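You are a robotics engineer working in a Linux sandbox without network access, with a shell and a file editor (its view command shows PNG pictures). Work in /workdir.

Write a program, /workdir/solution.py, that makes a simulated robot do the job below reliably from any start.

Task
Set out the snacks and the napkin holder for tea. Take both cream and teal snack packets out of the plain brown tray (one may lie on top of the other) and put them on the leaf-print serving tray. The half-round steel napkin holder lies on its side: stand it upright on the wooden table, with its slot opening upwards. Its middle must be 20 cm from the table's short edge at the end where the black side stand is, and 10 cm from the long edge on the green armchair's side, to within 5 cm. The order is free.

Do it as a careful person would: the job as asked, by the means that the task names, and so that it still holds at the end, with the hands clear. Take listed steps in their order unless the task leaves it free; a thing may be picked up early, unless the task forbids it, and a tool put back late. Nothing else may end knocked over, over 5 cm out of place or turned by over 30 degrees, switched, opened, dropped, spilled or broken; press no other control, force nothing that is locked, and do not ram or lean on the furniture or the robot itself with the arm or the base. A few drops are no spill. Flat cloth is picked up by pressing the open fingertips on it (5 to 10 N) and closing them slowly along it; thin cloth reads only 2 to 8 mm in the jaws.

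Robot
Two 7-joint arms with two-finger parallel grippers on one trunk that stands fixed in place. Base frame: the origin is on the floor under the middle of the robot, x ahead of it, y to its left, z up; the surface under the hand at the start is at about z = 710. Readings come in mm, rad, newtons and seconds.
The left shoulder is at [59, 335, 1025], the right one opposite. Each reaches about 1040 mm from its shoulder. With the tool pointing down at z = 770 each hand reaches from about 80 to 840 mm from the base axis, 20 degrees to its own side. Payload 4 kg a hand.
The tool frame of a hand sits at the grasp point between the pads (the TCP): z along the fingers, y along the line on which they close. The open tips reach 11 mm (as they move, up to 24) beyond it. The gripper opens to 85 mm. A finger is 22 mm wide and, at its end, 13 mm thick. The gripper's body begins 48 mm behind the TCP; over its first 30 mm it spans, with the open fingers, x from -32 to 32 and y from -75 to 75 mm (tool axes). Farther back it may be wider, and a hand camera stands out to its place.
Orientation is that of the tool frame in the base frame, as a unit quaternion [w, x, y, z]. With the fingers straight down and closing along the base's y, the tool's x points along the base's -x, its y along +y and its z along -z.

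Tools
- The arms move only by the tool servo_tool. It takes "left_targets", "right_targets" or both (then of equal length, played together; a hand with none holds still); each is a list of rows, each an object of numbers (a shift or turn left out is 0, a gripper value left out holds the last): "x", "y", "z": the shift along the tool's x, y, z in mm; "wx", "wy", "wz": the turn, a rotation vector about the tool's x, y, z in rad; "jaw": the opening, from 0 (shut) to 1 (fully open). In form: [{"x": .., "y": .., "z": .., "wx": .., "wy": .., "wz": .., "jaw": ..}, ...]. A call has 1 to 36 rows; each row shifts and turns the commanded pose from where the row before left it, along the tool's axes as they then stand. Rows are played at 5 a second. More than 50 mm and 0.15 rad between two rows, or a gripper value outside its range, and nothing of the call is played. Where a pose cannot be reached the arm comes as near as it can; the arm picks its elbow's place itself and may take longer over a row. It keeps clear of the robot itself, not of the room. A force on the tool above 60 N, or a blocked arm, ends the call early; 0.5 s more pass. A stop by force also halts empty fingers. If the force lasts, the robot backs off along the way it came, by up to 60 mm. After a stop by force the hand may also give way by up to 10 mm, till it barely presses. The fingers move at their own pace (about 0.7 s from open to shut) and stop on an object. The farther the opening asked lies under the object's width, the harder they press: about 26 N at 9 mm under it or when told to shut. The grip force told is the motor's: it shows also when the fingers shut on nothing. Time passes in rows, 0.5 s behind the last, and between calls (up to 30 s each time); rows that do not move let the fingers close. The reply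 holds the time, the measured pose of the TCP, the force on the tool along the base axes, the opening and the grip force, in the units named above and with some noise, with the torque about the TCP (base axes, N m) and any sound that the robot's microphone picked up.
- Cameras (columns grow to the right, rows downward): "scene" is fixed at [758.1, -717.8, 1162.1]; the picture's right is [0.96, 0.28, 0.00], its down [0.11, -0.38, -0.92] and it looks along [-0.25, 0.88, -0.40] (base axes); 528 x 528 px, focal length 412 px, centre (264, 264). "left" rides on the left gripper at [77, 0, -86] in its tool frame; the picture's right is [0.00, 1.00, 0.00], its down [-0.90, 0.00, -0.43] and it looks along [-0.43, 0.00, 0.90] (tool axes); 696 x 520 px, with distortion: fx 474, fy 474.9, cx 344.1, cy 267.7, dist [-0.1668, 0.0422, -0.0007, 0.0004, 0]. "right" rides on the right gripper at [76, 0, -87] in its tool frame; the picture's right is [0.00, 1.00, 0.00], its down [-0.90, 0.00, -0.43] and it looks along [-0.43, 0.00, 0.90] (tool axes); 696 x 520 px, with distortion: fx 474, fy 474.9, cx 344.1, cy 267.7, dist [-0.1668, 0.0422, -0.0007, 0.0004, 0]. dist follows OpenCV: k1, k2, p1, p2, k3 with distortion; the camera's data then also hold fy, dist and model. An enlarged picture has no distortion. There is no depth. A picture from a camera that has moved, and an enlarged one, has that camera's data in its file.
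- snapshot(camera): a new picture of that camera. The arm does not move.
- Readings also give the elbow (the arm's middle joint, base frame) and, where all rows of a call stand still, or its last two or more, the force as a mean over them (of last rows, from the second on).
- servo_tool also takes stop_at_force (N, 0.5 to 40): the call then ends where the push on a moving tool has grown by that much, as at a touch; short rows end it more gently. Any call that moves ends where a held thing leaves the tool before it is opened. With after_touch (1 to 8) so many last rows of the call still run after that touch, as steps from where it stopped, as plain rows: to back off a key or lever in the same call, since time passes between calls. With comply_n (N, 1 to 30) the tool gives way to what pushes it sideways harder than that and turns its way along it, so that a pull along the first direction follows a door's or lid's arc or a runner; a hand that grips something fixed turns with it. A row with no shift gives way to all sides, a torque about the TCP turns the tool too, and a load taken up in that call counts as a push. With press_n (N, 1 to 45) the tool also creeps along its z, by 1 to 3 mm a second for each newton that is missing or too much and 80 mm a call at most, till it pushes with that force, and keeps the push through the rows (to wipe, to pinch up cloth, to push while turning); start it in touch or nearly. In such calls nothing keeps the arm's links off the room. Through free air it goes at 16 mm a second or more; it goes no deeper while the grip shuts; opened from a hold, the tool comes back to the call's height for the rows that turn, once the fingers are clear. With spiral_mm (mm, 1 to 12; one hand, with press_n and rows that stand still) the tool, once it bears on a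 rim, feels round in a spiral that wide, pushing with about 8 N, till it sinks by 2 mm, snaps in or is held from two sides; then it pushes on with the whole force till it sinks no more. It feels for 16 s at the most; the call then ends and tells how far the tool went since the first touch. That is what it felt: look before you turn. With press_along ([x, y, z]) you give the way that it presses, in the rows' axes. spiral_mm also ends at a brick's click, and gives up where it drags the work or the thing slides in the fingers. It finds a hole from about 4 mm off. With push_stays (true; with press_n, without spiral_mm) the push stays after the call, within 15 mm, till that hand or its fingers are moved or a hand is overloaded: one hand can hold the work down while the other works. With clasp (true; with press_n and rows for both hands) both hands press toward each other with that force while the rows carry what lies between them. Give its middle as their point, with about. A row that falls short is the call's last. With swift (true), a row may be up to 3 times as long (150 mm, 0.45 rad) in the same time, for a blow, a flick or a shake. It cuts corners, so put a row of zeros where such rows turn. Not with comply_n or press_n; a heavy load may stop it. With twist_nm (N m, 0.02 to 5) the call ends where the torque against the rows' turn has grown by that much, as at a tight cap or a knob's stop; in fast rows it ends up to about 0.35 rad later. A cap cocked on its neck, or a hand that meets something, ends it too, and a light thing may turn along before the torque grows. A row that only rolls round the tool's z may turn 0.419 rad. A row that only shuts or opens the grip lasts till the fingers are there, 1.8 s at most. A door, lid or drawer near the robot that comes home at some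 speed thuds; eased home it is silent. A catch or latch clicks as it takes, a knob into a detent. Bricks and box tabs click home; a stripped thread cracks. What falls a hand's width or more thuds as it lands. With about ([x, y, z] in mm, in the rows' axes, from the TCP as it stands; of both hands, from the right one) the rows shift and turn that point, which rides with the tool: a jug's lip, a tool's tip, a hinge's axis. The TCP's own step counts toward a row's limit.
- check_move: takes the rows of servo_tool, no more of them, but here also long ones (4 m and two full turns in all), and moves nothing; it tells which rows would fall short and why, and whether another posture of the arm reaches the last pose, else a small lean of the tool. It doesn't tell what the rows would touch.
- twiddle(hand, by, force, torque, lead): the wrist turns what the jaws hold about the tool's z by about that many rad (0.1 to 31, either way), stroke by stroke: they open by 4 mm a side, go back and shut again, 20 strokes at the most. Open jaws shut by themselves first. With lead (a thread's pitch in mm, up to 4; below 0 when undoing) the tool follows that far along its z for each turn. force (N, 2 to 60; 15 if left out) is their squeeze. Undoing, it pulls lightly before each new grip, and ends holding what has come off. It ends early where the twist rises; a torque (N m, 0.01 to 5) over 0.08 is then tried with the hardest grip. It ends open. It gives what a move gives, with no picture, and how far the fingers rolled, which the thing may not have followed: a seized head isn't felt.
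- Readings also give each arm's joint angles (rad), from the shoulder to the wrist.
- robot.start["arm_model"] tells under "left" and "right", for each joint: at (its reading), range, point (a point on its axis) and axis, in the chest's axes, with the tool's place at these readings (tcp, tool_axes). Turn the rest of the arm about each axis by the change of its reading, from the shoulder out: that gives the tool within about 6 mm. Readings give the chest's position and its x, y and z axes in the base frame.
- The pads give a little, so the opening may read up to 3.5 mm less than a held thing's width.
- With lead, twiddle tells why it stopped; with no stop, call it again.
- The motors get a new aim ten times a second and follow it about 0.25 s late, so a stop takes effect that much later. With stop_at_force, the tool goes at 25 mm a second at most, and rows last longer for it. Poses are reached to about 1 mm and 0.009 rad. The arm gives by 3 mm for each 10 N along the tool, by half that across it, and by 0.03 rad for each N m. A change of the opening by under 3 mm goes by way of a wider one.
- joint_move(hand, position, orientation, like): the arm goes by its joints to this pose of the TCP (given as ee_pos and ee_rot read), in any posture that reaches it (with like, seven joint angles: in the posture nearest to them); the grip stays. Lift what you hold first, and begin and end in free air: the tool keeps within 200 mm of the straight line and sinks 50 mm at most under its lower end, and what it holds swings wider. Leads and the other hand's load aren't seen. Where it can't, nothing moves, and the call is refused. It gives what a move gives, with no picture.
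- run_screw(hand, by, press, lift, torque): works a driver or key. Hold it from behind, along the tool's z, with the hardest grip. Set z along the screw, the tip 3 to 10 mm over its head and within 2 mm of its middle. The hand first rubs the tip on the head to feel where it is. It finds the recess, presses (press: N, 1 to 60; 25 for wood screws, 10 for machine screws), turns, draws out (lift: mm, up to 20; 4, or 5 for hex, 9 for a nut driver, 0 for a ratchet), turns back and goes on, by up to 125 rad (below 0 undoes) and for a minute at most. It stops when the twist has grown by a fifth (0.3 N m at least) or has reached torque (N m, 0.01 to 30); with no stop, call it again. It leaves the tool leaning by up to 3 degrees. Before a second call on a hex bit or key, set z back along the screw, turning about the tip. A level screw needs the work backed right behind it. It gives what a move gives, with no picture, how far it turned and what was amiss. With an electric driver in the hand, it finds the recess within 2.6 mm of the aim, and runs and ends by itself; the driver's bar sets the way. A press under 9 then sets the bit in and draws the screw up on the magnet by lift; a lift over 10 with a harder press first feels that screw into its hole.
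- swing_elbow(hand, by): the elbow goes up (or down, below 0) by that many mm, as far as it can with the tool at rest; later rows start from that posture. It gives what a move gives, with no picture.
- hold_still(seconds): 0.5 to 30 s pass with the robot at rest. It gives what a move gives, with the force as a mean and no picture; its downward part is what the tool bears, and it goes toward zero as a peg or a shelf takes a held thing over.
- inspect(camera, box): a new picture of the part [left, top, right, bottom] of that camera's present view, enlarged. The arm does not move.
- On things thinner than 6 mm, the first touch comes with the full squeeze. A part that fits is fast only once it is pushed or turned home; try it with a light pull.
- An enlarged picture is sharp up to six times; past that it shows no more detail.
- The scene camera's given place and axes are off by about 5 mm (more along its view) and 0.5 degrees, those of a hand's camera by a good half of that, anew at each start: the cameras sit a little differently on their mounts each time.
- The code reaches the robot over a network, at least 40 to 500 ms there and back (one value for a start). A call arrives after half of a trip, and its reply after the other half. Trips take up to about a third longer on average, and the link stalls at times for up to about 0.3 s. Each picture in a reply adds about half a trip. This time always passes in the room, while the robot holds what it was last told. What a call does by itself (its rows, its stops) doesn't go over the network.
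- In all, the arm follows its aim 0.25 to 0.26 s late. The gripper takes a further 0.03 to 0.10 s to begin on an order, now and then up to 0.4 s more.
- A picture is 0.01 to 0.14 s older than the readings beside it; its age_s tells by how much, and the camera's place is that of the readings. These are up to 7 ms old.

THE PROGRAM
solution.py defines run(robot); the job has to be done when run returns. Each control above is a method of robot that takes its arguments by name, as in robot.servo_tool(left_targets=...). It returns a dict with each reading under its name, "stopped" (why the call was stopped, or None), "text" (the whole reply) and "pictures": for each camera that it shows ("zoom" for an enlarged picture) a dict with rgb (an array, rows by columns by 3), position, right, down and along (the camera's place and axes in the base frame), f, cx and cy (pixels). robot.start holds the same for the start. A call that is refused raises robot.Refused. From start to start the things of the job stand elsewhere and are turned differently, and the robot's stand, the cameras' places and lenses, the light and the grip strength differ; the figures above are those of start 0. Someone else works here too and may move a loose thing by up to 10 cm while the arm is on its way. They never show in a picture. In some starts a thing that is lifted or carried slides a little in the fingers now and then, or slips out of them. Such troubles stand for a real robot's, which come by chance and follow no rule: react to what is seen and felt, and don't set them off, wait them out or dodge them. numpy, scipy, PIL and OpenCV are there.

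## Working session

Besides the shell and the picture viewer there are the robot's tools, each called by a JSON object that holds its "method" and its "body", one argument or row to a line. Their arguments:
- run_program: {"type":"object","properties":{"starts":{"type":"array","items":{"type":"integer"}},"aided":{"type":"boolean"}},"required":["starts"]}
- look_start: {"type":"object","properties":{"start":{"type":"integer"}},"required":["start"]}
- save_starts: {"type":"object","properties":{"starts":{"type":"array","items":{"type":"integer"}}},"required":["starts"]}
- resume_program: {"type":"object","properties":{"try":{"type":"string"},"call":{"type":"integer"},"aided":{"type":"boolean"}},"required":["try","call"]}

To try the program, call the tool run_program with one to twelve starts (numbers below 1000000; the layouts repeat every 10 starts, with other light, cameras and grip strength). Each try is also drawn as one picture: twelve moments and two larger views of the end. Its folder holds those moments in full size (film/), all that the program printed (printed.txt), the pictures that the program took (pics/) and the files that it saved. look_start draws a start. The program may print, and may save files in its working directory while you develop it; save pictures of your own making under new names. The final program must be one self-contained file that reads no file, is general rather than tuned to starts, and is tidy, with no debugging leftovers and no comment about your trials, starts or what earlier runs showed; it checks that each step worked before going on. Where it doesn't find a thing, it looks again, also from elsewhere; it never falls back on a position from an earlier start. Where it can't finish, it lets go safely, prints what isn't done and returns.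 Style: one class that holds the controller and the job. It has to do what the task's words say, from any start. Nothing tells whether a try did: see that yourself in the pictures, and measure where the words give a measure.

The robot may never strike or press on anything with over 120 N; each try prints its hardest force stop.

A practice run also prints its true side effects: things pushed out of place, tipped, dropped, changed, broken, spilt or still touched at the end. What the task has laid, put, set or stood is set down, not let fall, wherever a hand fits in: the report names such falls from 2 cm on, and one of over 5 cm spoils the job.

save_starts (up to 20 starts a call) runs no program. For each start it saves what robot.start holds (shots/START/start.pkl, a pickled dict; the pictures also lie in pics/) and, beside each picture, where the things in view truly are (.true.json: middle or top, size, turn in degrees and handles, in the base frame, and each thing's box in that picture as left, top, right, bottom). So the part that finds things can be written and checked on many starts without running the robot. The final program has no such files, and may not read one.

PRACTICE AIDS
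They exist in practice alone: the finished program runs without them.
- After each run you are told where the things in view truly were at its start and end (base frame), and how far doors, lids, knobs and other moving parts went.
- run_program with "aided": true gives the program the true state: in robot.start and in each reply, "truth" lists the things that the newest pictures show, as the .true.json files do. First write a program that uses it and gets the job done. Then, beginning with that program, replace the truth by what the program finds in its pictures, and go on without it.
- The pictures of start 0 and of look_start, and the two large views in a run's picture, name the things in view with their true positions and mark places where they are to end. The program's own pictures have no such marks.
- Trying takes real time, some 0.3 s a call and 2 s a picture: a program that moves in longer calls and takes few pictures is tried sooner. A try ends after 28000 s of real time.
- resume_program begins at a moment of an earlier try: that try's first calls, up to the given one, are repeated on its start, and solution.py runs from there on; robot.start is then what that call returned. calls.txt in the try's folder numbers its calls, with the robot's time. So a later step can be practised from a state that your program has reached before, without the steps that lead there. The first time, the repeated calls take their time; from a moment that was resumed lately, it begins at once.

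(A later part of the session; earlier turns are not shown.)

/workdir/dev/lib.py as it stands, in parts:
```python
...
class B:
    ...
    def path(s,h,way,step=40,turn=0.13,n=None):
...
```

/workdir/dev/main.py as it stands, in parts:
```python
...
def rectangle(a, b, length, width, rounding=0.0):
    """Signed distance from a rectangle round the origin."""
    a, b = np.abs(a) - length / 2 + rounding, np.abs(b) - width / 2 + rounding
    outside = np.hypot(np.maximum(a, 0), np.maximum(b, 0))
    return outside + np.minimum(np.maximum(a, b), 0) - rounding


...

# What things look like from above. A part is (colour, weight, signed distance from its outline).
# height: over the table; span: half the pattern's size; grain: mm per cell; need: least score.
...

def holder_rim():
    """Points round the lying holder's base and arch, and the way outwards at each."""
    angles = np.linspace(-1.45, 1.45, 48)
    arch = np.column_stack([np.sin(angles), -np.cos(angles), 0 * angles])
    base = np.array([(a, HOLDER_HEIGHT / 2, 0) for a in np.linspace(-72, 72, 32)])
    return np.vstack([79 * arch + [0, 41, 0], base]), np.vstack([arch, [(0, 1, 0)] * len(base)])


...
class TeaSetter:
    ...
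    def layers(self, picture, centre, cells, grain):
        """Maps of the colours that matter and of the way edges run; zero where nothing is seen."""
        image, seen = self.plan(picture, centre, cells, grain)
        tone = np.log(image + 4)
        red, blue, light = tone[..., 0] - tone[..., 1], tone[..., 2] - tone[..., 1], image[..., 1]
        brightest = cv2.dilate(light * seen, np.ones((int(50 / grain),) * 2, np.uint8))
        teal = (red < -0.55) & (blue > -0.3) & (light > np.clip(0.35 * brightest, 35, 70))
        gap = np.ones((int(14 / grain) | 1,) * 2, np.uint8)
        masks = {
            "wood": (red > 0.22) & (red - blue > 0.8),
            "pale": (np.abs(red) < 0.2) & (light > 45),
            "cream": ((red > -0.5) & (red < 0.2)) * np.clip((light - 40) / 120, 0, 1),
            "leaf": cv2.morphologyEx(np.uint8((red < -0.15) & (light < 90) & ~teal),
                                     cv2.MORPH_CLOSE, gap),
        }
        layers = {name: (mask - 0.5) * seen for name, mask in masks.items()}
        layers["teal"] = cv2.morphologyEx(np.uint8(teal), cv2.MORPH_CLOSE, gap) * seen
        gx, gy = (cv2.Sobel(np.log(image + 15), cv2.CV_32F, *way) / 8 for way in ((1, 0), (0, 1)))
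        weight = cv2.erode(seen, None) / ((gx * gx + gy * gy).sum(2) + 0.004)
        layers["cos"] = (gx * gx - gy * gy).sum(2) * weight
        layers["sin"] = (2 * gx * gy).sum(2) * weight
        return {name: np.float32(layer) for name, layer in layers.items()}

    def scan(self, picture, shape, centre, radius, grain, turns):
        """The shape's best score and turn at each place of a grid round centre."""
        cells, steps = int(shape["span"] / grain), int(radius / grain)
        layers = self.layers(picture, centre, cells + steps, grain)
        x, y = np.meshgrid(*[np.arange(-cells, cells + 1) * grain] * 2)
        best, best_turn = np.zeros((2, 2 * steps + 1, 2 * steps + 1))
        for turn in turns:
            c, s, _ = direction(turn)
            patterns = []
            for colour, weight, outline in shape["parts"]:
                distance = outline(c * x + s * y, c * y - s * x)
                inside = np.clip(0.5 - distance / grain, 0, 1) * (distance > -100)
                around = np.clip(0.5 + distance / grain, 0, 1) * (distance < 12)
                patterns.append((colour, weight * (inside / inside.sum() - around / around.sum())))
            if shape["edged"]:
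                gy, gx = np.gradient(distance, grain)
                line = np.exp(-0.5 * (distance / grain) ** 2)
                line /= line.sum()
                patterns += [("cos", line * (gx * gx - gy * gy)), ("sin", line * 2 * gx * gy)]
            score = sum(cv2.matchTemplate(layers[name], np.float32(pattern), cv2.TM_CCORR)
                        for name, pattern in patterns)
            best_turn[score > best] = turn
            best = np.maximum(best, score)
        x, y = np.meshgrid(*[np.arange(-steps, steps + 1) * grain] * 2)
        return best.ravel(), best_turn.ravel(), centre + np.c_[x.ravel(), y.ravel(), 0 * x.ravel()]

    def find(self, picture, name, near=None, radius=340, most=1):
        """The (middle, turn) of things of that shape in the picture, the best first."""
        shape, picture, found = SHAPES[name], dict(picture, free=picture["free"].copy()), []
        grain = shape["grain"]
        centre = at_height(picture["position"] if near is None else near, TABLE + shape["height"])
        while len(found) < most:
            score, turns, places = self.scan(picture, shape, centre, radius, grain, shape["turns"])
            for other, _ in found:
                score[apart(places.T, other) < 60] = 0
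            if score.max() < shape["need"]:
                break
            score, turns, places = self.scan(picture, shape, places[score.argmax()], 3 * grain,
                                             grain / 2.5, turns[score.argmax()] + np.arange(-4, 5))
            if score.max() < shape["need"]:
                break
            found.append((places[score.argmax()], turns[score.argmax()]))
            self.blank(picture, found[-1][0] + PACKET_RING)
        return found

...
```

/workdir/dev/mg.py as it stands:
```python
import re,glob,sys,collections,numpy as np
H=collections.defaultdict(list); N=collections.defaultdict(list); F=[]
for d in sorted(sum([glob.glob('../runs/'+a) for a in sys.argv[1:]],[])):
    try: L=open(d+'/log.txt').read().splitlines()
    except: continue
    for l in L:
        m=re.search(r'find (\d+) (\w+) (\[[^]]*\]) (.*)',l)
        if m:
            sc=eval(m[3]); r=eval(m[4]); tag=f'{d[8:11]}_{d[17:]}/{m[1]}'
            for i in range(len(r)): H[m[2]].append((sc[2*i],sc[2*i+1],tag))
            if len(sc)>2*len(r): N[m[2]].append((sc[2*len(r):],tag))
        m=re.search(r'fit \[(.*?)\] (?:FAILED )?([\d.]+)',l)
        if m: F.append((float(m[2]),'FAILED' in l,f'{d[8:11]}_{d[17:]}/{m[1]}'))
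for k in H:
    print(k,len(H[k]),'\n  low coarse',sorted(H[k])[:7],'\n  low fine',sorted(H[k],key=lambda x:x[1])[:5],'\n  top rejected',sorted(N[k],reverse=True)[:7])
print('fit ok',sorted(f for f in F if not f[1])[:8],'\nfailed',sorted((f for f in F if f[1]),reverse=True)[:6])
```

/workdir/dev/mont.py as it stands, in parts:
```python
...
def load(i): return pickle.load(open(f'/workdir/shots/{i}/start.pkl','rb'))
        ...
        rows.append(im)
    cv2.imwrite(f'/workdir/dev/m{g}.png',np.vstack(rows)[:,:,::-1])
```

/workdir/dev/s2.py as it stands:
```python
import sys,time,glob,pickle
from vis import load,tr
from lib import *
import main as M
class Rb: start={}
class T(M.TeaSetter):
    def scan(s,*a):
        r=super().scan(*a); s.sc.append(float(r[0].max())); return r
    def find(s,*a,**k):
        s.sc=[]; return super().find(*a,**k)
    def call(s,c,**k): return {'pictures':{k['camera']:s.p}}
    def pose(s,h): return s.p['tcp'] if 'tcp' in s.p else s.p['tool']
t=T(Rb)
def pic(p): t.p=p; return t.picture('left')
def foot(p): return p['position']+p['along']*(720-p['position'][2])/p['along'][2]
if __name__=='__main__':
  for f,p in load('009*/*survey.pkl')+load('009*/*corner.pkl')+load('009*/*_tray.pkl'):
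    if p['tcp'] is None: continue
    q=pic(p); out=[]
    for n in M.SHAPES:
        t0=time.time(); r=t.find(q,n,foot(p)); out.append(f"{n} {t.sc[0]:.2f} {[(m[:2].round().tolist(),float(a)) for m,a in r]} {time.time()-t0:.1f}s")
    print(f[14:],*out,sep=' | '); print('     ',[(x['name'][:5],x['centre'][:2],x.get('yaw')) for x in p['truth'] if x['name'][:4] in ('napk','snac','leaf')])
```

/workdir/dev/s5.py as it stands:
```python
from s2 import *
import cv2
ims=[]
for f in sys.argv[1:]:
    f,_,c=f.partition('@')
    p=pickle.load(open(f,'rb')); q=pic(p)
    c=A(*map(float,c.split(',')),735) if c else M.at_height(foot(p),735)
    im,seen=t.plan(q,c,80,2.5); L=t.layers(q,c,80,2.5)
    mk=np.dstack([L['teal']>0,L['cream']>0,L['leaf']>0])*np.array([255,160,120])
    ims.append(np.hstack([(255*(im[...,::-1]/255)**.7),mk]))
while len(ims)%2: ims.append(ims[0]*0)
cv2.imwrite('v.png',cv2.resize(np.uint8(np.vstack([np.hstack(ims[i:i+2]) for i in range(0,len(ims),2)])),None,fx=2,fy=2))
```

```bash
cd /workdir/dev; cp main.py main_v6.py; python3 - <<'EOF'
s=open('main.py').read()
a=s.index('# What things look like from above.'); b=s.index('def holder_rim')
s=s[:a]+'''# What things look like from above. A part is (layer, weight, signed distance from its outline).
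# height: over the table; span: half the pattern's size; grain: mm per cell; need: the least
# scores in the rough search and in the fine one.
SHAPES = {
    "corner": dict(
        height=0, span=280, grain=4, need=(1.1, 1.1), turns=range(-20, 21, 5), edged=True,
        parts=[("wood", 1, lambda a, b: rectangle(a + 900, b + 900, 1800, 1800, 30))]),
    "tray": dict(
        height=15, span=215, grain=4, need=(0.62, 0.78), turns=range(0, 180, 5), edged=True,
        parts=[("leaf", 1, tray_outline), ("teal", 1, tray_outline),
               ("print", 0.6, tray_outline), ("wood", -0.5, tray_outline)]),
    "lying": dict(
        height=25, span=100, grain=2, need=(0.85, 0.85), turns=range(0, 360, 5), edged=True,
        parts=[("pale", 0.5, holder_outline)]),
    "leaning": dict(
        height=42, span=100, grain=2, need=(0.72, 0.72), turns=range(0, 360, 5), edged=True,
        parts=[("pale", 0.5, holder_outline)]),
    "upright": dict(
        height=8, span=100, grain=2, need=(0.77, 0.82), turns=range(0, 180, 5), edged=True,
        parts=[("wood", -0.5, lambda a, b: rectangle(a, b, 158, 23))]),
    "packet": dict(
        height=25, span=100, grain=2.5, need=(0.36, 0.36), turns=range(0, 360, 10), edged=False,
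        parts=[("teal", 1, lambda a, b: rectangle(a, b + 33, 128, 26)),
               ("cream", 0.35, lambda a, b: rectangle(a, b - 15, 128, 70))]),
}


'''+s[b:]
s=s.replace('''        layers["sin"] = (2 * gx * gy).sum(2) * weight
''','''        layers["sin"] = (2 * gx * gy).sum(2) * weight
        layers["print"] = np.hypot(layers["cos"], layers["sin"]) - 0.3 * seen
''')
s=s.replace('''            if score.max() < shape["need"]:
                break
            score, turns''','''            if score.max() < shape["need"][0]:
                break
            score, turns''')
s=s.replace('''            if score.max() < shape["need"]:
                break
            found''','''            if score.max() < shape["need"][1]:
                break
            found''')
s=s.replace('''for colour, weight, outline in shape["parts"]:''','''for layer, weight, outline in shape["parts"]:''').replace('patterns.append((colour,','patterns.append((layer,')
open('main.py','w').write(s)
EOF
awk 'length>100' main.py; grep -n '"need"' main.py; python3 - <<'EOF'
import sys; sys.path.insert(0,'/workdir/dev')
from s2 import *
for n in (2,3,7,8,9,13,14,15,16,17,18,19,20,21,22):
    p=pickle.load(open(f'/workdir/runs/031_start3021/x{n:02d}.pkl','rb')); q=pic(p); t0=time.time()
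    r=t.find(q,'tray',*((np.array([323,-312,725.]),130) if n in(7,8,13,14) else ())); print(n,np.round(t.sc,2),r,round(time.time()-t0,1))
EOF
```

```text
428:            if score.max() < shape["need"][0]:
432:            if score.max() < shape["need"][1]:
2 [0.8 1.1] [(array([ 323.4, -312.3,  725. ]), np.float64(101.0))] 2.3
3 [0.9 1.2] [(array([ 323.7, -313. ,  725. ]), np.float64(101.0))] 2.3
7 [0.9 1.1] [(array([ 321.4, -300. ,  725. ]), np.float64(101.0))] 1.4
8 [0.8 0.9] [(array([ 323.8, -304.8,  725. ]), np.float64(101.0))] 1.4
9 [0.9 1.1] [(array([ 322. , -313.1,  725. ]), np.float64(100.0))] 2.1
13 [0.9 1.1] [(array([ 321.4, -300. ,  725. ]), np.float64(101.0))] 1.3
14 [0.9 1. ] [(array([ 323.8, -306.4,  725. ]), np.float64(100.0))] 1.3
15 [0.9 1.1] [(array([ 322. , -313.1,  725. ]), np.float64(100.0))] 2.4
16 [0.4] [] 1.4
17 [0.8 1. ] [(array([ 322.6, -312.5,  725. ]), np.float64(101.0))] 1.9
18 [0.7 0.7] [] 1.6
19 [0.7 0.7] [] 2.3
20 [0.5] [] 1.7
21 [0.6] [] 1.8
22 [0.9 1.1] [(array([ 322. , -312.5,  725. ]), np.float64(101.0))] 2.4
```

```bash
cd /workdir/dev; R=../runs; python3 s5.py $R/025_start245/x15.pkl@315,-451 $R/023_start1001/x17.pkl@326,-312 $R/023_start1000/x15.pkl@436,-147 $R/016_start68/x19.pkl@390,-161
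```

```text
(no output)
```

View /workdir/dev/v.png

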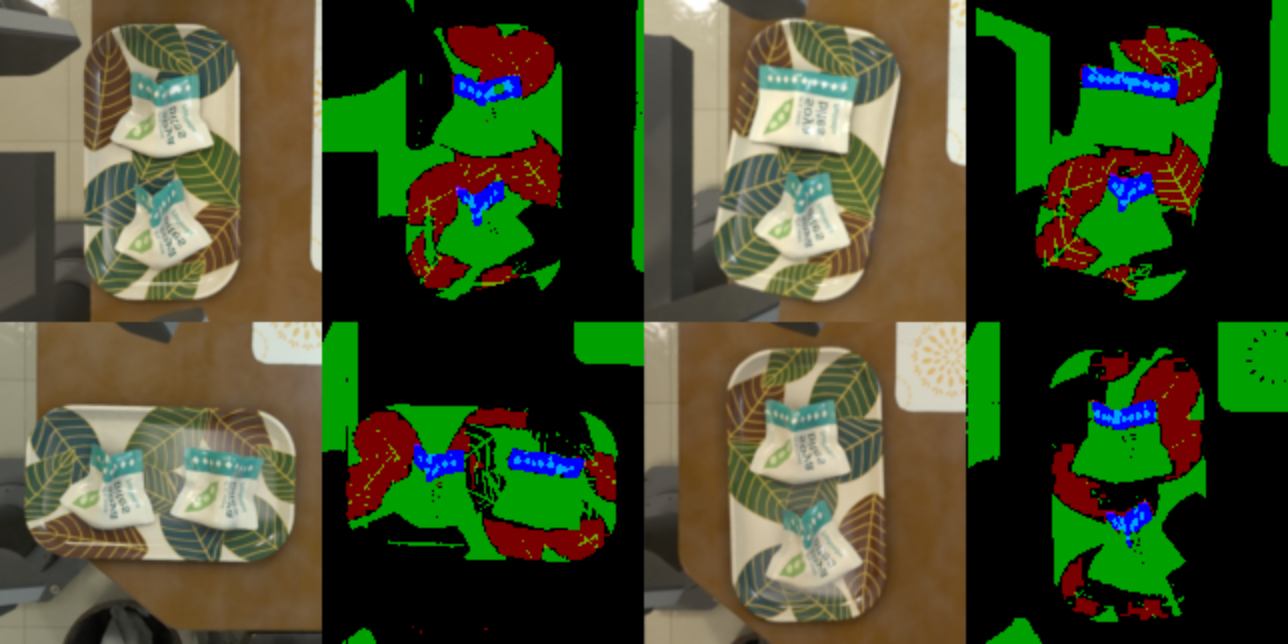

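```bash
cd /workdir/dev; R=../runs; cat > q1.py <<'EOF'
from s2 import *
M.SHAPES['packet']['need']=(.24,.24)
for f,c in (('031_start3026/x09',(366,-337)),('026_start266/x03',(366,-337)),('027_start3006/x03',(366,-337)),('026_start266/x13',(366,-337))):
    q=pic(pickle.load(open(f'../runs/{f}.pkl','rb'))); r=t.find(q,'packet',np.array([*c,725.]),220,most=3); print(f,np.round(t.sc,2).tolist(),r)
EOF
python3 q1.py; python3 s5.py $R/031_start3026/x09.pkl@366,-337 $R/026_start266/x03.pkl@366,-337
```

```text
031_start3026/x09 [0.83, 0.91, 0.31, 0.13] [(array([ 341. , -382.5,  735. ]), np.float64(346.0))]
026_start266/x03 [0.3, 0.17] []
027_start3006/x03 [0.29, 0.11] []
026_start266/x13 [0.58, 0.6, 0.29, 0.12] [(array([ 365., -392.,  735.]), np.float64(350.0))]
```

View /workdir/dev/v.png

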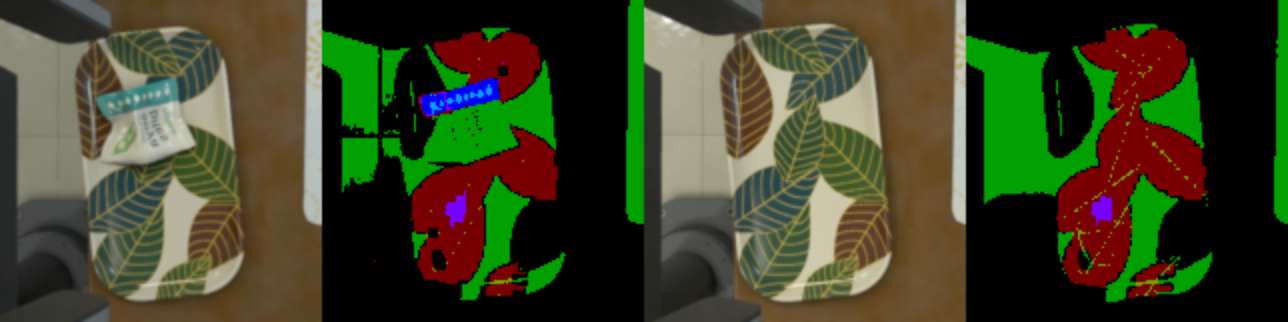

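```bash
cd /workdir/dev; python3 - <<'EOF'
import pickle
pos,neg=pickle.load(open('ds2_old.pk','rb'))
print([n for n in neg if n[0]<.37][:60])
EOF
```

```text
[(0.35, '025_start250/x30.pkl', [404.0, -176.0], 80), (0.35, '020_start184/x17.pkl', [656.0, -23.0], 72), (0.35, '019_start153/x16.pkl', [625.0, -57.0], 70), (0.35, '017_start103/x16.pkl', [668.0, -56.0], 94), (0.35, '013_start3/x36.pkl', [663.0, -56.0], 96), (0.35, '013_start3/x28.pkl', [663.0, -57.0], 95), (0.34, '020_start183/x87.pkl', [522.0, -178.0], 60), (0.34, '020_start183/x79.pkl', [521.0, -178.0], 60), (0.34, '019_start163/x31.pkl', [628.0, -58.0], 90), (0.34, '013_start3/x44.pkl', [664.0, -57.0], 96), (0.34, '013_start3/x20.pkl', [663.0, -56.0], 96), (0.33, '021_start203/x32.pkl', [527.0, -57.0], 77), (0.33, '021_start203/x18.pkl', [528.0, -56.0], 78), (0.33, '020_start183/x71.pkl', [521.0, -178.0], 61), (0.33, '020_start183/x55.pkl', [531.0, -178.0], 55), (0.33, '020_start183/x47.pkl', [515.0, -178.0], 65), (0.33, '020_start183/x31.pkl', [521.0, -178.0], 61), (0.33, '013_start3/x14.pkl', [663.0, -56.0], 96), (0.32, '020_start183/x63.pkl', [531.0, -178.0], 54), (0.31, '020_start183/x39.pkl', [522.0, -178.0], 60), (0.31, '020_start183/x23.pkl', [531.0, -178.0], 55), (0.31, '020_start183/x22.pkl', [459.0, -227.0], 94), (0.31, '020_start183/x21.pkl', [468.0, -208.0], 73), (0.31, '020_start183/x13.pkl', [460.0, -199.0], 66), (0.31, '017_start110/x18.pkl', [515.0, -132.0], 95), (0.3, '020_start191/x36.pkl', [587.0, -3.0], 70), (0.3, '020_start191/x15.pkl', [587.0, -3.0], 70), (0.3, '011_start38/x06_p_near.pkl', [698.0, 75.0], 118), (0.28, '020_start186/x43.pkl', [367.0, -231.0], 133), (0.26, '017_start110/x28.pkl', [497.0, -155.0], 73)]
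```

```bash
cd /workdir/dev; sed -i 's/need=(0.36, 0.36)/need=(0.32, 0.32)/' main.py; cat main.py trace.py > ../solution.py; rm -f ../runs/01[0-5]_*/pics/*.png ../runs/02*/pics/*.png
```

```text
(no output)
```

{"method": "run_program", "body": {
  "starts": [3050,3051,3052,3053,3054,3055,3056,3057,3058,3059,3061,3063]
}}

```text
start 3050: the program ran to its end; ended at 232 s after 94 calls; force stops 0; side effects: none; picture: runs/032_start3050/film.png
truly, at the start (base frame, mm): snack packet middle [661.0, 178.0, 742.0], turned 89.0 degrees; serving tray top [436.0, -147.0, 713.0], turned -179.0 degrees; snack packet middle [661.0, 177.0, 723.0], turned 90.0 degrees; napkin holder middle [621.0, 304.0, 725.0], turned 39.0 degrees; leaf-print serving tray middle [436.0, -147.0, 718.0], turned -179.0 degrees; brown tray middle [722.0, 231.0, 731.0], turned -90.0 degrees; tea cup middle [776.0, 233.0, 743.0], turned 10.0 degrees
truly, at the end (base frame, mm): snack packet middle [363.0, -144.0, 727.0]; serving tray top [436.0, -147.0, 713.0], turned -179.0 degrees; snack packet middle [496.0, -139.0, 725.0]; napkin holder middle [879.0, -153.0, 748.0], turned -167.0 degrees; brown tray middle [722.0, 230.0, 731.0], turned -90.0 degrees; tea cup middle [776.0, 233.0, 743.0], turned 10.0 degrees; tea cup middle [820.0, 278.0, 743.0], turned -92.0 degrees; tea cup middle [824.0, 205.0, 743.0], turned 80.0 degrees; tea cup middle [865.0, 251.0, 743.0], turned 87.0 degrees
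Done: both packets are on the tray and the napkin holder stands at its place.

start 3051: the program ran to its end; ended at 237 s after 94 calls; force stops 0; side effects: none; picture: runs/032_start3051/film.png
truly, at the start (base frame, mm): snack packet middle [611.0, 178.0, 742.0], turned 89.0 degrees; serving tray top [326.0, -312.0, 713.0], turned -80.0 degrees; snack packet middle [611.0, 177.0, 723.0], turned 90.0 degrees; napkin holder middle [571.0, 304.0, 725.0], turned 39.0 degrees; leaf-print serving tray middle [326.0, -312.0, 718.0], turned -80.0 degrees; brown tray middle [672.0, 230.0, 731.0], turned -90.0 degrees; tea cup middle [726.0, 232.0, 743.0], turned 10.0 degrees; placemat middle [657.0, -525.0, 710.0]
truly, at the end (base frame, mm): snack packet middle [325.0, -379.0, 726.0]; serving tray top [326.0, -312.0, 713.0], turned -80.0 degrees; snack packet middle [309.0, -255.0, 726.0]; napkin holder middle [832.0, -157.0, 748.0], turned -167.0 degrees; tea cup middle [726.0, 232.0, 743.0], turned 10.0 degrees; brown tray middle [672.0, 230.0, 731.0], turned -90.0 degrees; tea cup middle [770.0, 277.0, 743.0], turned -92.0 degrees; tea cup middle [774.0, 205.0, 743.0], turned 80.0 degrees; tea cup middle [816.0, 251.0, 743.0], turned 87.0 degrees
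Done: both packets are on the tray and the napkin holder stands at its place.

start 3052: the program ran to its end; ended at 229 s after 94 calls; force stops 0; side effects: none; picture: runs/032_start3052/film.png
truly, at the start (base frame, mm): snack packet middle [611.0, 228.0, 742.0], turned 89.0 degrees; serving tray top [380.0, -209.0, 713.0], turned 82.0 degrees; snack packet middle [611.0, 227.0, 723.0], turned 90.0 degrees; napkin holder middle [571.0, 354.0, 725.0], turned 39.0 degrees; brown tray middle [672.0, 281.0, 731.0], turned -90.0 degrees; tea cup middle [726.0, 283.0, 743.0], turned 10.0 degrees; tea cup middle [770.0, 328.0, 743.0], turned -92.0 degrees; tea cup middle [774.0, 255.0, 743.0], turned 80.0 degrees; leaf-print serving tray middle [380.0, -209.0, 718.0], turned 82.0 degrees; tea cup middle [815.0, 301.0, 743.0], turned 87.0 degrees
truly, at the end (base frame, mm): snack packet middle [372.0, -262.0, 727.0]; serving tray top [380.0, -209.0, 713.0], turned 82.0 degrees; snack packet middle [386.0, -127.0, 725.0]; napkin holder middle [826.0, -108.0, 748.0], turned -163.0 degrees; tea cup middle [726.0, 283.0, 743.0], turned 10.0 degrees; brown tray middle [672.0, 280.0, 731.0], turned -90.0 degrees; tea cup middle [774.0, 255.0, 743.0], turned 80.0 degrees; tea cup middle [770.0, 328.0, 743.0], turned -92.0 degrees; tea cup middle [815.0, 301.0, 743.0], turned 87.0 degrees
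Done: both packets are on the tray and the napkin holder stands at its place.

start 3053: the program ran to its end; ended at 236 s after 94 calls; force stops 0; side effects: none; picture: runs/032_start3053/film.png
truly, at the start (base frame, mm): snack packet middle [661.0, 178.0, 742.0], turned 89.0 degrees; serving tray top [544.0, -134.0, 713.0], turned -177.0 degrees; snack packet middle [661.0, 177.0, 723.0], turned 90.0 degrees; napkin holder middle [621.0, 304.0, 725.0], turned 39.0 degrees; leaf-print serving tray middle [544.0, -134.0, 718.0], turned -177.0 degrees; brown tray middle [722.0, 230.0, 731.0], turned -90.0 degrees; tea cup middle [776.0, 232.0, 743.0], turned 10.0 degrees
truly, at the end (base frame, mm): snack packet middle [484.0, -135.0, 726.0]; serving tray top [544.0, -134.0, 713.0], turned -177.0 degrees; snack packet middle [621.0, -135.0, 725.0]; napkin holder middle [885.0, -148.0, 748.0], turned -167.0 degrees; brown tray middle [722.0, 230.0, 731.0], turned -90.0 degrees; tea cup middle [776.0, 232.0, 743.0], turned 10.0 degrees; tea cup middle [820.0, 277.0, 743.0], turned -92.0 degrees; tea cup middle [824.0, 205.0, 743.0], turned 80.0 degrees; leaf-print serving tray middle [544.0, -134.0, 718.0], turned -177.0 degrees; tea cup middle [866.0, 251.0, 743.0], turned 87.0 degrees
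Done: both packets are on the tray and the napkin holder stands at its place.

start 3054: the program ran to its end; ended at 315 s after 125 calls; force stops 0; side effects: none; picture: runs/032_start3054/film.png
truly, at the start (base frame, mm): snack packet middle [661.0, 178.0, 742.0], turned 89.0 degrees; serving tray top [399.0, -288.0, 713.0], turned -75.0 degrees; snack packet middle [661.0, 177.0, 723.0], turned 90.0 degrees; napkin holder middle [621.0, 304.0, 725.0], turned 39.0 degrees; brown tray middle [722.0, 230.0, 731.0], turned -90.0 degrees; leaf-print serving tray middle [399.0, -288.0, 718.0], turned -75.0 degrees; tea cup middle [776.0, 232.0, 743.0], turned 10.0 degrees; tea cup middle [824.0, 205.0, 743.0], turned 80.0 degrees; tea cup middle [820.0, 277.0, 743.0], turned -92.0 degrees; tea cup middle [866.0, 251.0, 743.0], turned 87.0 degrees
truly, at the end (base frame, mm): snack packet middle [417.0, -340.0, 727.0]; serving tray top [399.0, -288.0, 713.0], turned -75.0 degrees; snack packet middle [359.0, -214.0, 724.0]; napkin holder middle [883.0, -152.0, 748.0], turned -30.0 degrees; brown tray middle [722.0, 230.0, 731.0], turned -90.0 degrees; tea cup middle [776.0, 232.0, 743.0], turned 10.0 degrees; tea cup middle [820.0, 277.0, 743.0], turned -92.0 degrees; tea cup middle [824.0, 205.0, 743.0], turned 80.0 degrees; tea cup middle [866.0, 251.0, 743.0], turned 87.0 degrees
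Trying again: stopped in row 6 (left hand): the held thing left the tool
Trying again: stopped in row 17 (left hand): the held thing left the tool
Done: both packets are on the tray and the napkin holder stands at its place.

start 3055: the program ran to its end; ended at 246 s after 96 calls; force stops 0; side effects: none; picture: runs/032_start3055/film.png
truly, at the start (base frame, mm): snack packet middle [611.0, 178.0, 742.0], turned 89.0 degrees; serving tray top [315.0, -451.0, 713.0], turned -90.0 degrees; snack packet middle [611.0, 177.0, 723.0], turned 90.0 degrees; napkin holder middle [571.0, 304.0, 725.0], turned 39.0 degrees; brown tray middle [672.0, 230.0, 731.0], turned -90.0 degrees; tea cup middle [726.0, 232.0, 743.0], turned 10.0 degrees; tea cup middle [774.0, 205.0, 743.0], turned 80.0 degrees; tea cup middle [770.0, 277.0, 743.0], turned -92.0 degrees; tea cup middle [816.0, 251.0, 743.0], turned 87.0 degrees; leaf-print serving tray middle [315.0, -451.0, 718.0], turned -90.0 degrees
truly, at the end (base frame, mm): snack packet middle [305.0, -516.0, 726.0]; serving tray top [315.0, -451.0, 713.0], turned -90.0 degrees; snack packet middle [321.0, -390.0, 726.0]; napkin holder middle [832.0, -149.0, 748.0], turned -167.0 degrees; tea cup middle [726.0, 232.0, 743.0], turned 10.0 degrees; brown tray middle [672.0, 230.0, 731.0], turned -90.0 degrees; tea cup middle [770.0, 277.0, 743.0], turned -92.0 degrees; tea cup middle [774.0, 205.0, 743.0], turned 80.0 degrees; tea cup middle [816.0, 251.0, 743.0], turned 87.0 degrees
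Done: both packets are on the tray and the napkin holder stands at its place.

start 3056: the program ran to its end; ended at 286 s after 112 calls; force stops 0; side effects: none; picture: runs/032_start3056/film.png
truly, at the start (base frame, mm): snack packet middle [661.0, 228.0, 742.0], turned 89.0 degrees; serving tray top [366.0, -337.0, 713.0], turned -96.0 degrees; snack packet middle [661.0, 227.0, 723.0], turned 90.0 degrees; napkin holder middle [621.0, 354.0, 725.0], turned 39.0 degrees; brown tray middle [722.0, 280.0, 731.0], turned -90.0 degrees; tea cup middle [776.0, 282.0, 743.0], turned 10.0 degrees; leaf-print serving tray middle [366.0, -337.0, 718.0], turned -96.0 degrees; tea cup middle [824.0, 255.0, 743.0], turned 80.0 degrees; tea cup middle [820.0, 327.0, 743.0], turned -92.0 degrees
truly, at the end (base frame, mm): snack packet middle [366.0, -398.0, 725.0]; serving tray top [366.0, -337.0, 713.0], turned -96.0 degrees; snack packet middle [368.0, -267.0, 726.0]; napkin holder middle [887.0, -99.0, 748.0], turned -164.0 degrees; brown tray middle [722.0, 280.0, 731.0], turned -90.0 degrees; tea cup middle [776.0, 282.0, 743.0], turned 10.0 degrees; tea cup middle [824.0, 255.0, 743.0], turned 80.0 degrees; tea cup middle [820.0, 327.0, 743.0], turned -92.0 degrees
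Trying again: stopped in row 14 (left hand): the held thing left the tool
Done: both packets are on the tray and the napkin holder stands at its place.

start 3057: the program ran to its end; ended at 305 s after 126 calls; force stops 0; side effects: none; picture: runs/032_start3057/film.png
truly, at the start (base frame, mm): snack packet middle [661.0, 178.0, 742.0], turned 89.0 degrees; serving tray top [437.0, -159.0, 713.0], turned 89.0 degrees; snack packet middle [661.0, 177.0, 723.0], turned 90.0 degrees; napkin holder middle [621.0, 304.0, 725.0], turned 39.0 degrees; leaf-print serving tray middle [437.0, -159.0, 718.0], turned 89.0 degrees; brown tray middle [722.0, 230.0, 731.0], turned -90.0 degrees; tea cup middle [776.0, 232.0, 743.0], turned 10.0 degrees; tea cup middle [820.0, 277.0, 743.0], turned -92.0 degrees; tea cup middle [824.0, 205.0, 743.0], turned 80.0 degrees; tea cup middle [866.0, 251.0, 743.0], turned 87.0 degrees
truly, at the end (base frame, mm): snack packet middle [438.0, -220.0, 727.0]; serving tray top [437.0, -159.0, 713.0], turned 89.0 degrees; snack packet middle [432.0, -91.0, 724.0]; napkin holder middle [882.0, -154.0, 748.0], turned -30.0 degrees; brown tray middle [722.0, 230.0, 731.0], turned -90.0 degrees; tea cup middle [776.0, 232.0, 743.0], turned 10.0 degrees; tea cup middle [820.0, 277.0, 743.0], turned -92.0 degrees; tea cup middle [824.0, 205.0, 743.0], turned 80.0 degrees; tea cup middle [866.0, 251.0, 743.0], turned 87.0 degrees
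Trying again: stopped in row 15 (left hand): the held thing left the tool
Trying again: stopped in row 17 (right hand): the held thing left the tool
Done: both packets are on the tray and the napkin holder stands at its place.

start 3058: the program ran to its end; ended at 258 s after 94 calls; force stops 0; side effects: none; picture: runs/032_start3058/film.png
truly, at the start (base frame, mm): snack packet middle [611.0, 228.0, 742.0], turned 89.0 degrees; serving tray top [390.0, -161.0, 713.0], turned 88.0 degrees; snack packet middle [611.0, 227.0, 723.0], turned 90.0 degrees; napkin holder middle [571.0, 354.0, 725.0], turned 39.0 degrees; leaf-print serving tray middle [390.0, -161.0, 718.0], turned 88.0 degrees; brown tray middle [672.0, 280.0, 731.0], turned -90.0 degrees; tea cup middle [726.0, 282.0, 743.0], turned 10.0 degrees; tea cup middle [774.0, 255.0, 743.0], turned 80.0 degrees; tea cup middle [770.0, 327.0, 743.0], turned -92.0 degrees; tea cup middle [816.0, 301.0, 743.0], turned 87.0 degrees
truly, at the end (base frame, mm): snack packet middle [408.0, -218.0, 724.0]; serving tray top [390.0, -161.0, 713.0], turned 88.0 degrees; snack packet middle [393.0, -88.0, 724.0]; napkin holder middle [831.0, -98.0, 748.0], turned -163.0 degrees; tea cup middle [726.0, 282.0, 743.0], turned 10.0 degrees; brown tray middle [672.0, 280.0, 731.0], turned -90.0 degrees; tea cup middle [774.0, 255.0, 743.0], turned 80.0 degrees; tea cup middle [770.0, 327.0, 743.0], turned -92.0 degrees; tea cup middle [816.0, 301.0, 743.0], turned 87.0 degrees
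Done: both packets are on the tray and the napkin holder stands at its place.

start 3059: the program ran to its end; ended at 263 s after 94 calls; force stops 0; side effects: none; picture: runs/032_start3059/film.png
truly, at the start (base frame, mm): snack packet middle [611.0, 228.0, 742.0], turned 89.0 degrees; serving tray top [342.0, -347.0, 713.0], turned -78.0 degrees; snack packet middle [611.0, 227.0, 723.0], turned 90.0 degrees; napkin holder middle [571.0, 354.0, 725.0], turned 39.0 degrees; leaf-print serving tray middle [342.0, -347.0, 718.0], turned -78.0 degrees; brown tray middle [672.0, 280.0, 731.0], turned -90.0 degrees; tea cup middle [726.0, 282.0, 743.0], turned 10.0 degrees; tea cup middle [774.0, 255.0, 743.0], turned 80.0 degrees; placemat middle [657.0, -475.0, 710.0]; tea cup middle [770.0, 327.0, 743.0], turned -92.0 degrees; tea cup middle [816.0, 301.0, 743.0], turned 87.0 degrees
truly, at the end (base frame, mm): snack packet middle [344.0, -403.0, 725.0]; serving tray top [342.0, -347.0, 713.0], turned -78.0 degrees; snack packet middle [315.0, -267.0, 725.0]; napkin holder middle [827.0, -105.0, 748.0], turned -163.0 degrees; tea cup middle [726.0, 282.0, 743.0], turned 10.0 degrees; brown tray middle [672.0, 280.0, 731.0], turned -90.0 degrees; tea cup middle [774.0, 255.0, 743.0], turned 80.0 degrees; tea cup middle [770.0, 327.0, 743.0], turned -92.0 degrees; tea cup middle [816.0, 301.0, 743.0], turned 87.0 degrees
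Done: both packets are on the tray and the napkin holder stands at its place.

start 3061: the program ran to its end; ended at 240 s after 94 calls; force stops 0; side effects: none; picture: runs/032_start3061/film.png
truly, at the start (base frame, mm): snack packet middle [611.0, 178.0, 742.0], turned 89.0 degrees; serving tray top [326.0, -312.0, 713.0], turned -80.0 degrees; snack packet middle [611.0, 177.0, 723.0], turned 90.0 degrees; napkin holder middle [571.0, 304.0, 725.0], turned 39.0 degrees; brown tray middle [672.0, 231.0, 731.0], turned -90.0 degrees; tea cup middle [726.0, 233.0, 743.0], turned 10.0 degrees; tea cup middle [770.0, 278.0, 743.0], turned -92.0 degrees; tea cup middle [774.0, 205.0, 743.0], turned 80.0 degrees; tea cup middle [815.0, 251.0, 743.0], turned 87.0 degrees; leaf-print serving tray middle [326.0, -312.0, 718.0], turned -80.0 degrees
truly, at the end (base frame, mm): snack packet middle [353.0, -375.0, 724.0]; serving tray top [326.0, -312.0, 713.0], turned -80.0 degrees; snack packet middle [312.0, -246.0, 725.0]; napkin holder middle [831.0, -152.0, 748.0], turned -167.0 degrees; tea cup middle [726.0, 233.0, 743.0], turned 10.0 degrees; brown tray middle [672.0, 230.0, 731.0], turned -90.0 degrees; tea cup middle [770.0, 278.0, 743.0], turned -92.0 degrees; tea cup middle [774.0, 205.0, 743.0], turned 80.0 degrees; tea cup middle [815.0, 251.0, 743.0], turned 87.0 degrees
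Done: both packets are on the tray and the napkin holder stands at its place.

start 3063: the program ran to its end; ended at 227 s after 94 calls; force stops 0; side effects: none; picture: runs/032_start3063/film.png
truly, at the start (base frame, mm): snack packet middle [661.0, 178.0, 742.0], turned 89.0 degrees; serving tray top [544.0, -134.0, 713.0], turned -177.0 degrees; snack packet middle [661.0, 177.0, 723.0], turned 90.0 degrees; napkin holder middle [621.0, 304.0, 725.0], turned 39.0 degrees; leaf-print serving tray middle [544.0, -134.0, 718.0], turned -177.0 degrees; brown tray middle [722.0, 230.0, 731.0], turned -90.0 degrees; tea cup middle [776.0, 232.0, 743.0], turned 10.0 degrees; placemat middle [707.0, -525.0, 710.0]; tea cup middle [820.0, 277.0, 743.0], turned -92.0 degrees; tea cup middle [824.0, 205.0, 743.0], turned 80.0 degrees
truly, at the end (base frame, mm): snack packet middle [481.0, -128.0, 727.0]; serving tray top [544.0, -134.0, 713.0], turned -177.0 degrees; snack packet middle [616.0, -140.0, 724.0]; napkin holder middle [880.0, -156.0, 748.0], turned -167.0 degrees; brown tray middle [722.0, 230.0, 731.0], turned -90.0 degrees; tea cup middle [776.0, 232.0, 743.0], turned 10.0 degrees; tea cup middle [820.0, 277.0, 743.0], turned -92.0 degrees; tea cup middle [824.0, 205.0, 743.0], turned 80.0 degrees; leaf-print serving tray middle [544.0, -134.0, 718.0], turned -177.0 degrees; tea cup middle [866.0, 251.0, 743.0], turned 87.0 degrees
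Done: both packets are on the tray and the napkin holder stands at its place.
```

```bash
cd /workdir/dev; python3 mg.py '032*' | cut -c1-260 | grep -v "top rej.*xx"; grep -H "held thing" ../runs/03[12]_*/log.txt | sed 's/ F \[.*//; s/..\/runs\///'; grep -h "held thing" ../runs/016_*/log.txt ../runs/02[2-7]_*/log.txt ../runs/03[12]_*/log.txt | awk '{print $3}' | sort | uniq -c
```

```text
corner 12 
  low coarse [(1.45, 1.54, '032_3053/1'), (1.48, 1.62, '032_3061/1'), (1.52, 1.65, '032_3059/1'), (1.53, 1.58, '032_3063/1'), (1.53, 1.61, '032_3050/1'), (1.54, 1.62, '032_3052/1'), (1.54, 1.63, '032_3051/1')] 
  low fine [(1.45, 1.54, '032_3053/1'), (1.53, 1.58, '032_3063/1'), (1.53, 1.61, '032_3050/1'), (1.54, 1.62, '032_3052/1'), (1.48, 1.62, '032_3061/1')] 
  top rejected [([1.28], '032_3056/1'), ([1.22], '032_3057/1'), ([1.21], '032_3054/1'), ([1.2], '032_3059/1'), ([1.2], '032_3058/1'), ([1.2], '032_3055/1'), ([1.19], '032_3063/1')]
tray 108 
  low coarse [(0.79, 0.96, '032_3063/14'), (0.89, 1.1, '032_3054/8'), (0.9, 1.09, '032_3053/14'), (0.9, 1.11, '032_3061/15'), (0.9, 1.11, '032_3061/2'), (0.91, 1.11, '032_3061/22'), (0.91, 1.12, '032_3050/8')] 
  low fine [(0.79, 0.96, '032_3063/14'), (0.92, 1.06, '032_3061/8'), (0.93, 1.09, '032_3050/14'), (0.9, 1.09, '032_3053/14'), (0.89, 1.1, '032_3054/8')] 
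  top rejected []
packet 132 
  low coarse [(0.55, 0.59, '032_3057/15'), (0.55, 0.59, '032_3057/30'), (0.58, 0.6, '032_3057/9'), (0.66, 0.69, '032_3055/22'), (0.67, 0.69, '032_3051/15'), (0.67, 0.69, '032_3055/15'), (0.68, 0.69, '032_3051/22')] 
  low fine [(0.55, 0.59, '032_3057/15'), (0.55, 0.59, '032_3057/30'), (0.58, 0.6, '032_3057/9'), (0.67, 0.69, '032_3051/15'), (0.68, 0.69, '032_3051/22')] 
  top rejected [([0.37, 0.11], '032_3056/3'), ([0.36, 0.11], '032_3056/9'), ([0.22], '032_3063/9'), ([0.22], '032_3063/6'), ([0.22], '032_3061/6'), ([0.22], '032_3051/6'), ([0.21], '032_3057/6')]
lying 17 
  low coarse [(1.13, 1.09, '032_3051/17'), (1.13, 1.11, '032_3061/17'), (1.18, 1.11, '032_3052/17'), (1.18, 1.22, '032_3055/17'), (1.21, 1.14, '032_3057/17'), (1.22, 1.2, '032_3056/17'), (1.23, 1.18, '032_3063/17')] 
  low fine [(1.13, 1.09, '032_3051/17'), (1.18, 1.11, '032_3052/17'), (1.13, 1.11, '032_3061/17'), (1.21, 1.14, '032_3057/17'), (1.23, 1.18, '032_3063/17')] 
  top rejected [([0.83], '032_3054/29'), ([0.82], '032_3054/32'), ([0.8], '032_3052/21'), ([0.78], '032_3059/21'), ([0.78], '032_3055/24'), ([0.78], '032_3055/21'), ([0.78], '032_3052/24')]
upright 24 
  low coarse [(0.93, 1.05, '032_3053/21'), (0.94, 1.03, '032_3053/24'), (1.0, 1.07, '032_3063/21'), (1.0, 1.08, '032_3063/24'), (1.03, 1.02, '032_3056/25'), (1.05, 1.04, '032_3056/28'), (1.05, 1.08, '032_3050/21')] 
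  low fine [(1.03, 1.02, '032_3056/25'), (0.94, 1.03, '032_3053/24'), (1.05, 1.04, '032_3056/28'), (0.93, 1.05, '032_3053/21'), (1.07, 1.06, '032_3059/24')] 
  top rejected []
fit ok [(0.79, False, '032_3063/20'), (0.82, False, '032_3056/20'), (0.82, False, '032_3061/20'), (0.86, False, '032_3052/20'), (0.88, False, '032_3051/20'), (0.88, False, '032_3053/20'), (0.88, False, '032_3057/20'), (1.01, False, '032_3056/18, 19')] 
failed []
031_start3022/log.txt: 176.9 l move<carry<pass_over [566.  36. 797.]
031_start3025/log.txt: 179.3 l move<carry<pass_over [570.  40. 795.]
031_start3027/log.txt: 193.4 l move<carry<take_lying [622. 306. 793.]
031_start3035/log.txt: 188.3 l move<carry<pass_over [ 692. -116.  805.]
032_start3054/log.txt: 180.8 l move<carry<take_lying [621. 302. 795.]
032_start3054/log.txt: 224.4 l move<carry<pass_over [ 688. -118.  804.]
032_start3056/log.txt: 195.4 l move<carry<pass_over [671. -79. 803.]
032_start3057/log.txt: 188.1 l move<carry<pass_over [ 680. -100.  801.]
032_start3057/log.txt: 226.0 r move<carry<pass_over [ 672. -121.  800.]
     19 move<carry
     17 move<carry<pass_over
      5 move<carry<take_lying
      1 move<let_go<let_go
      2 move<pinch
      1 move<pinch<serve
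      2 move<serve
      2 move<set_down<pinch
```

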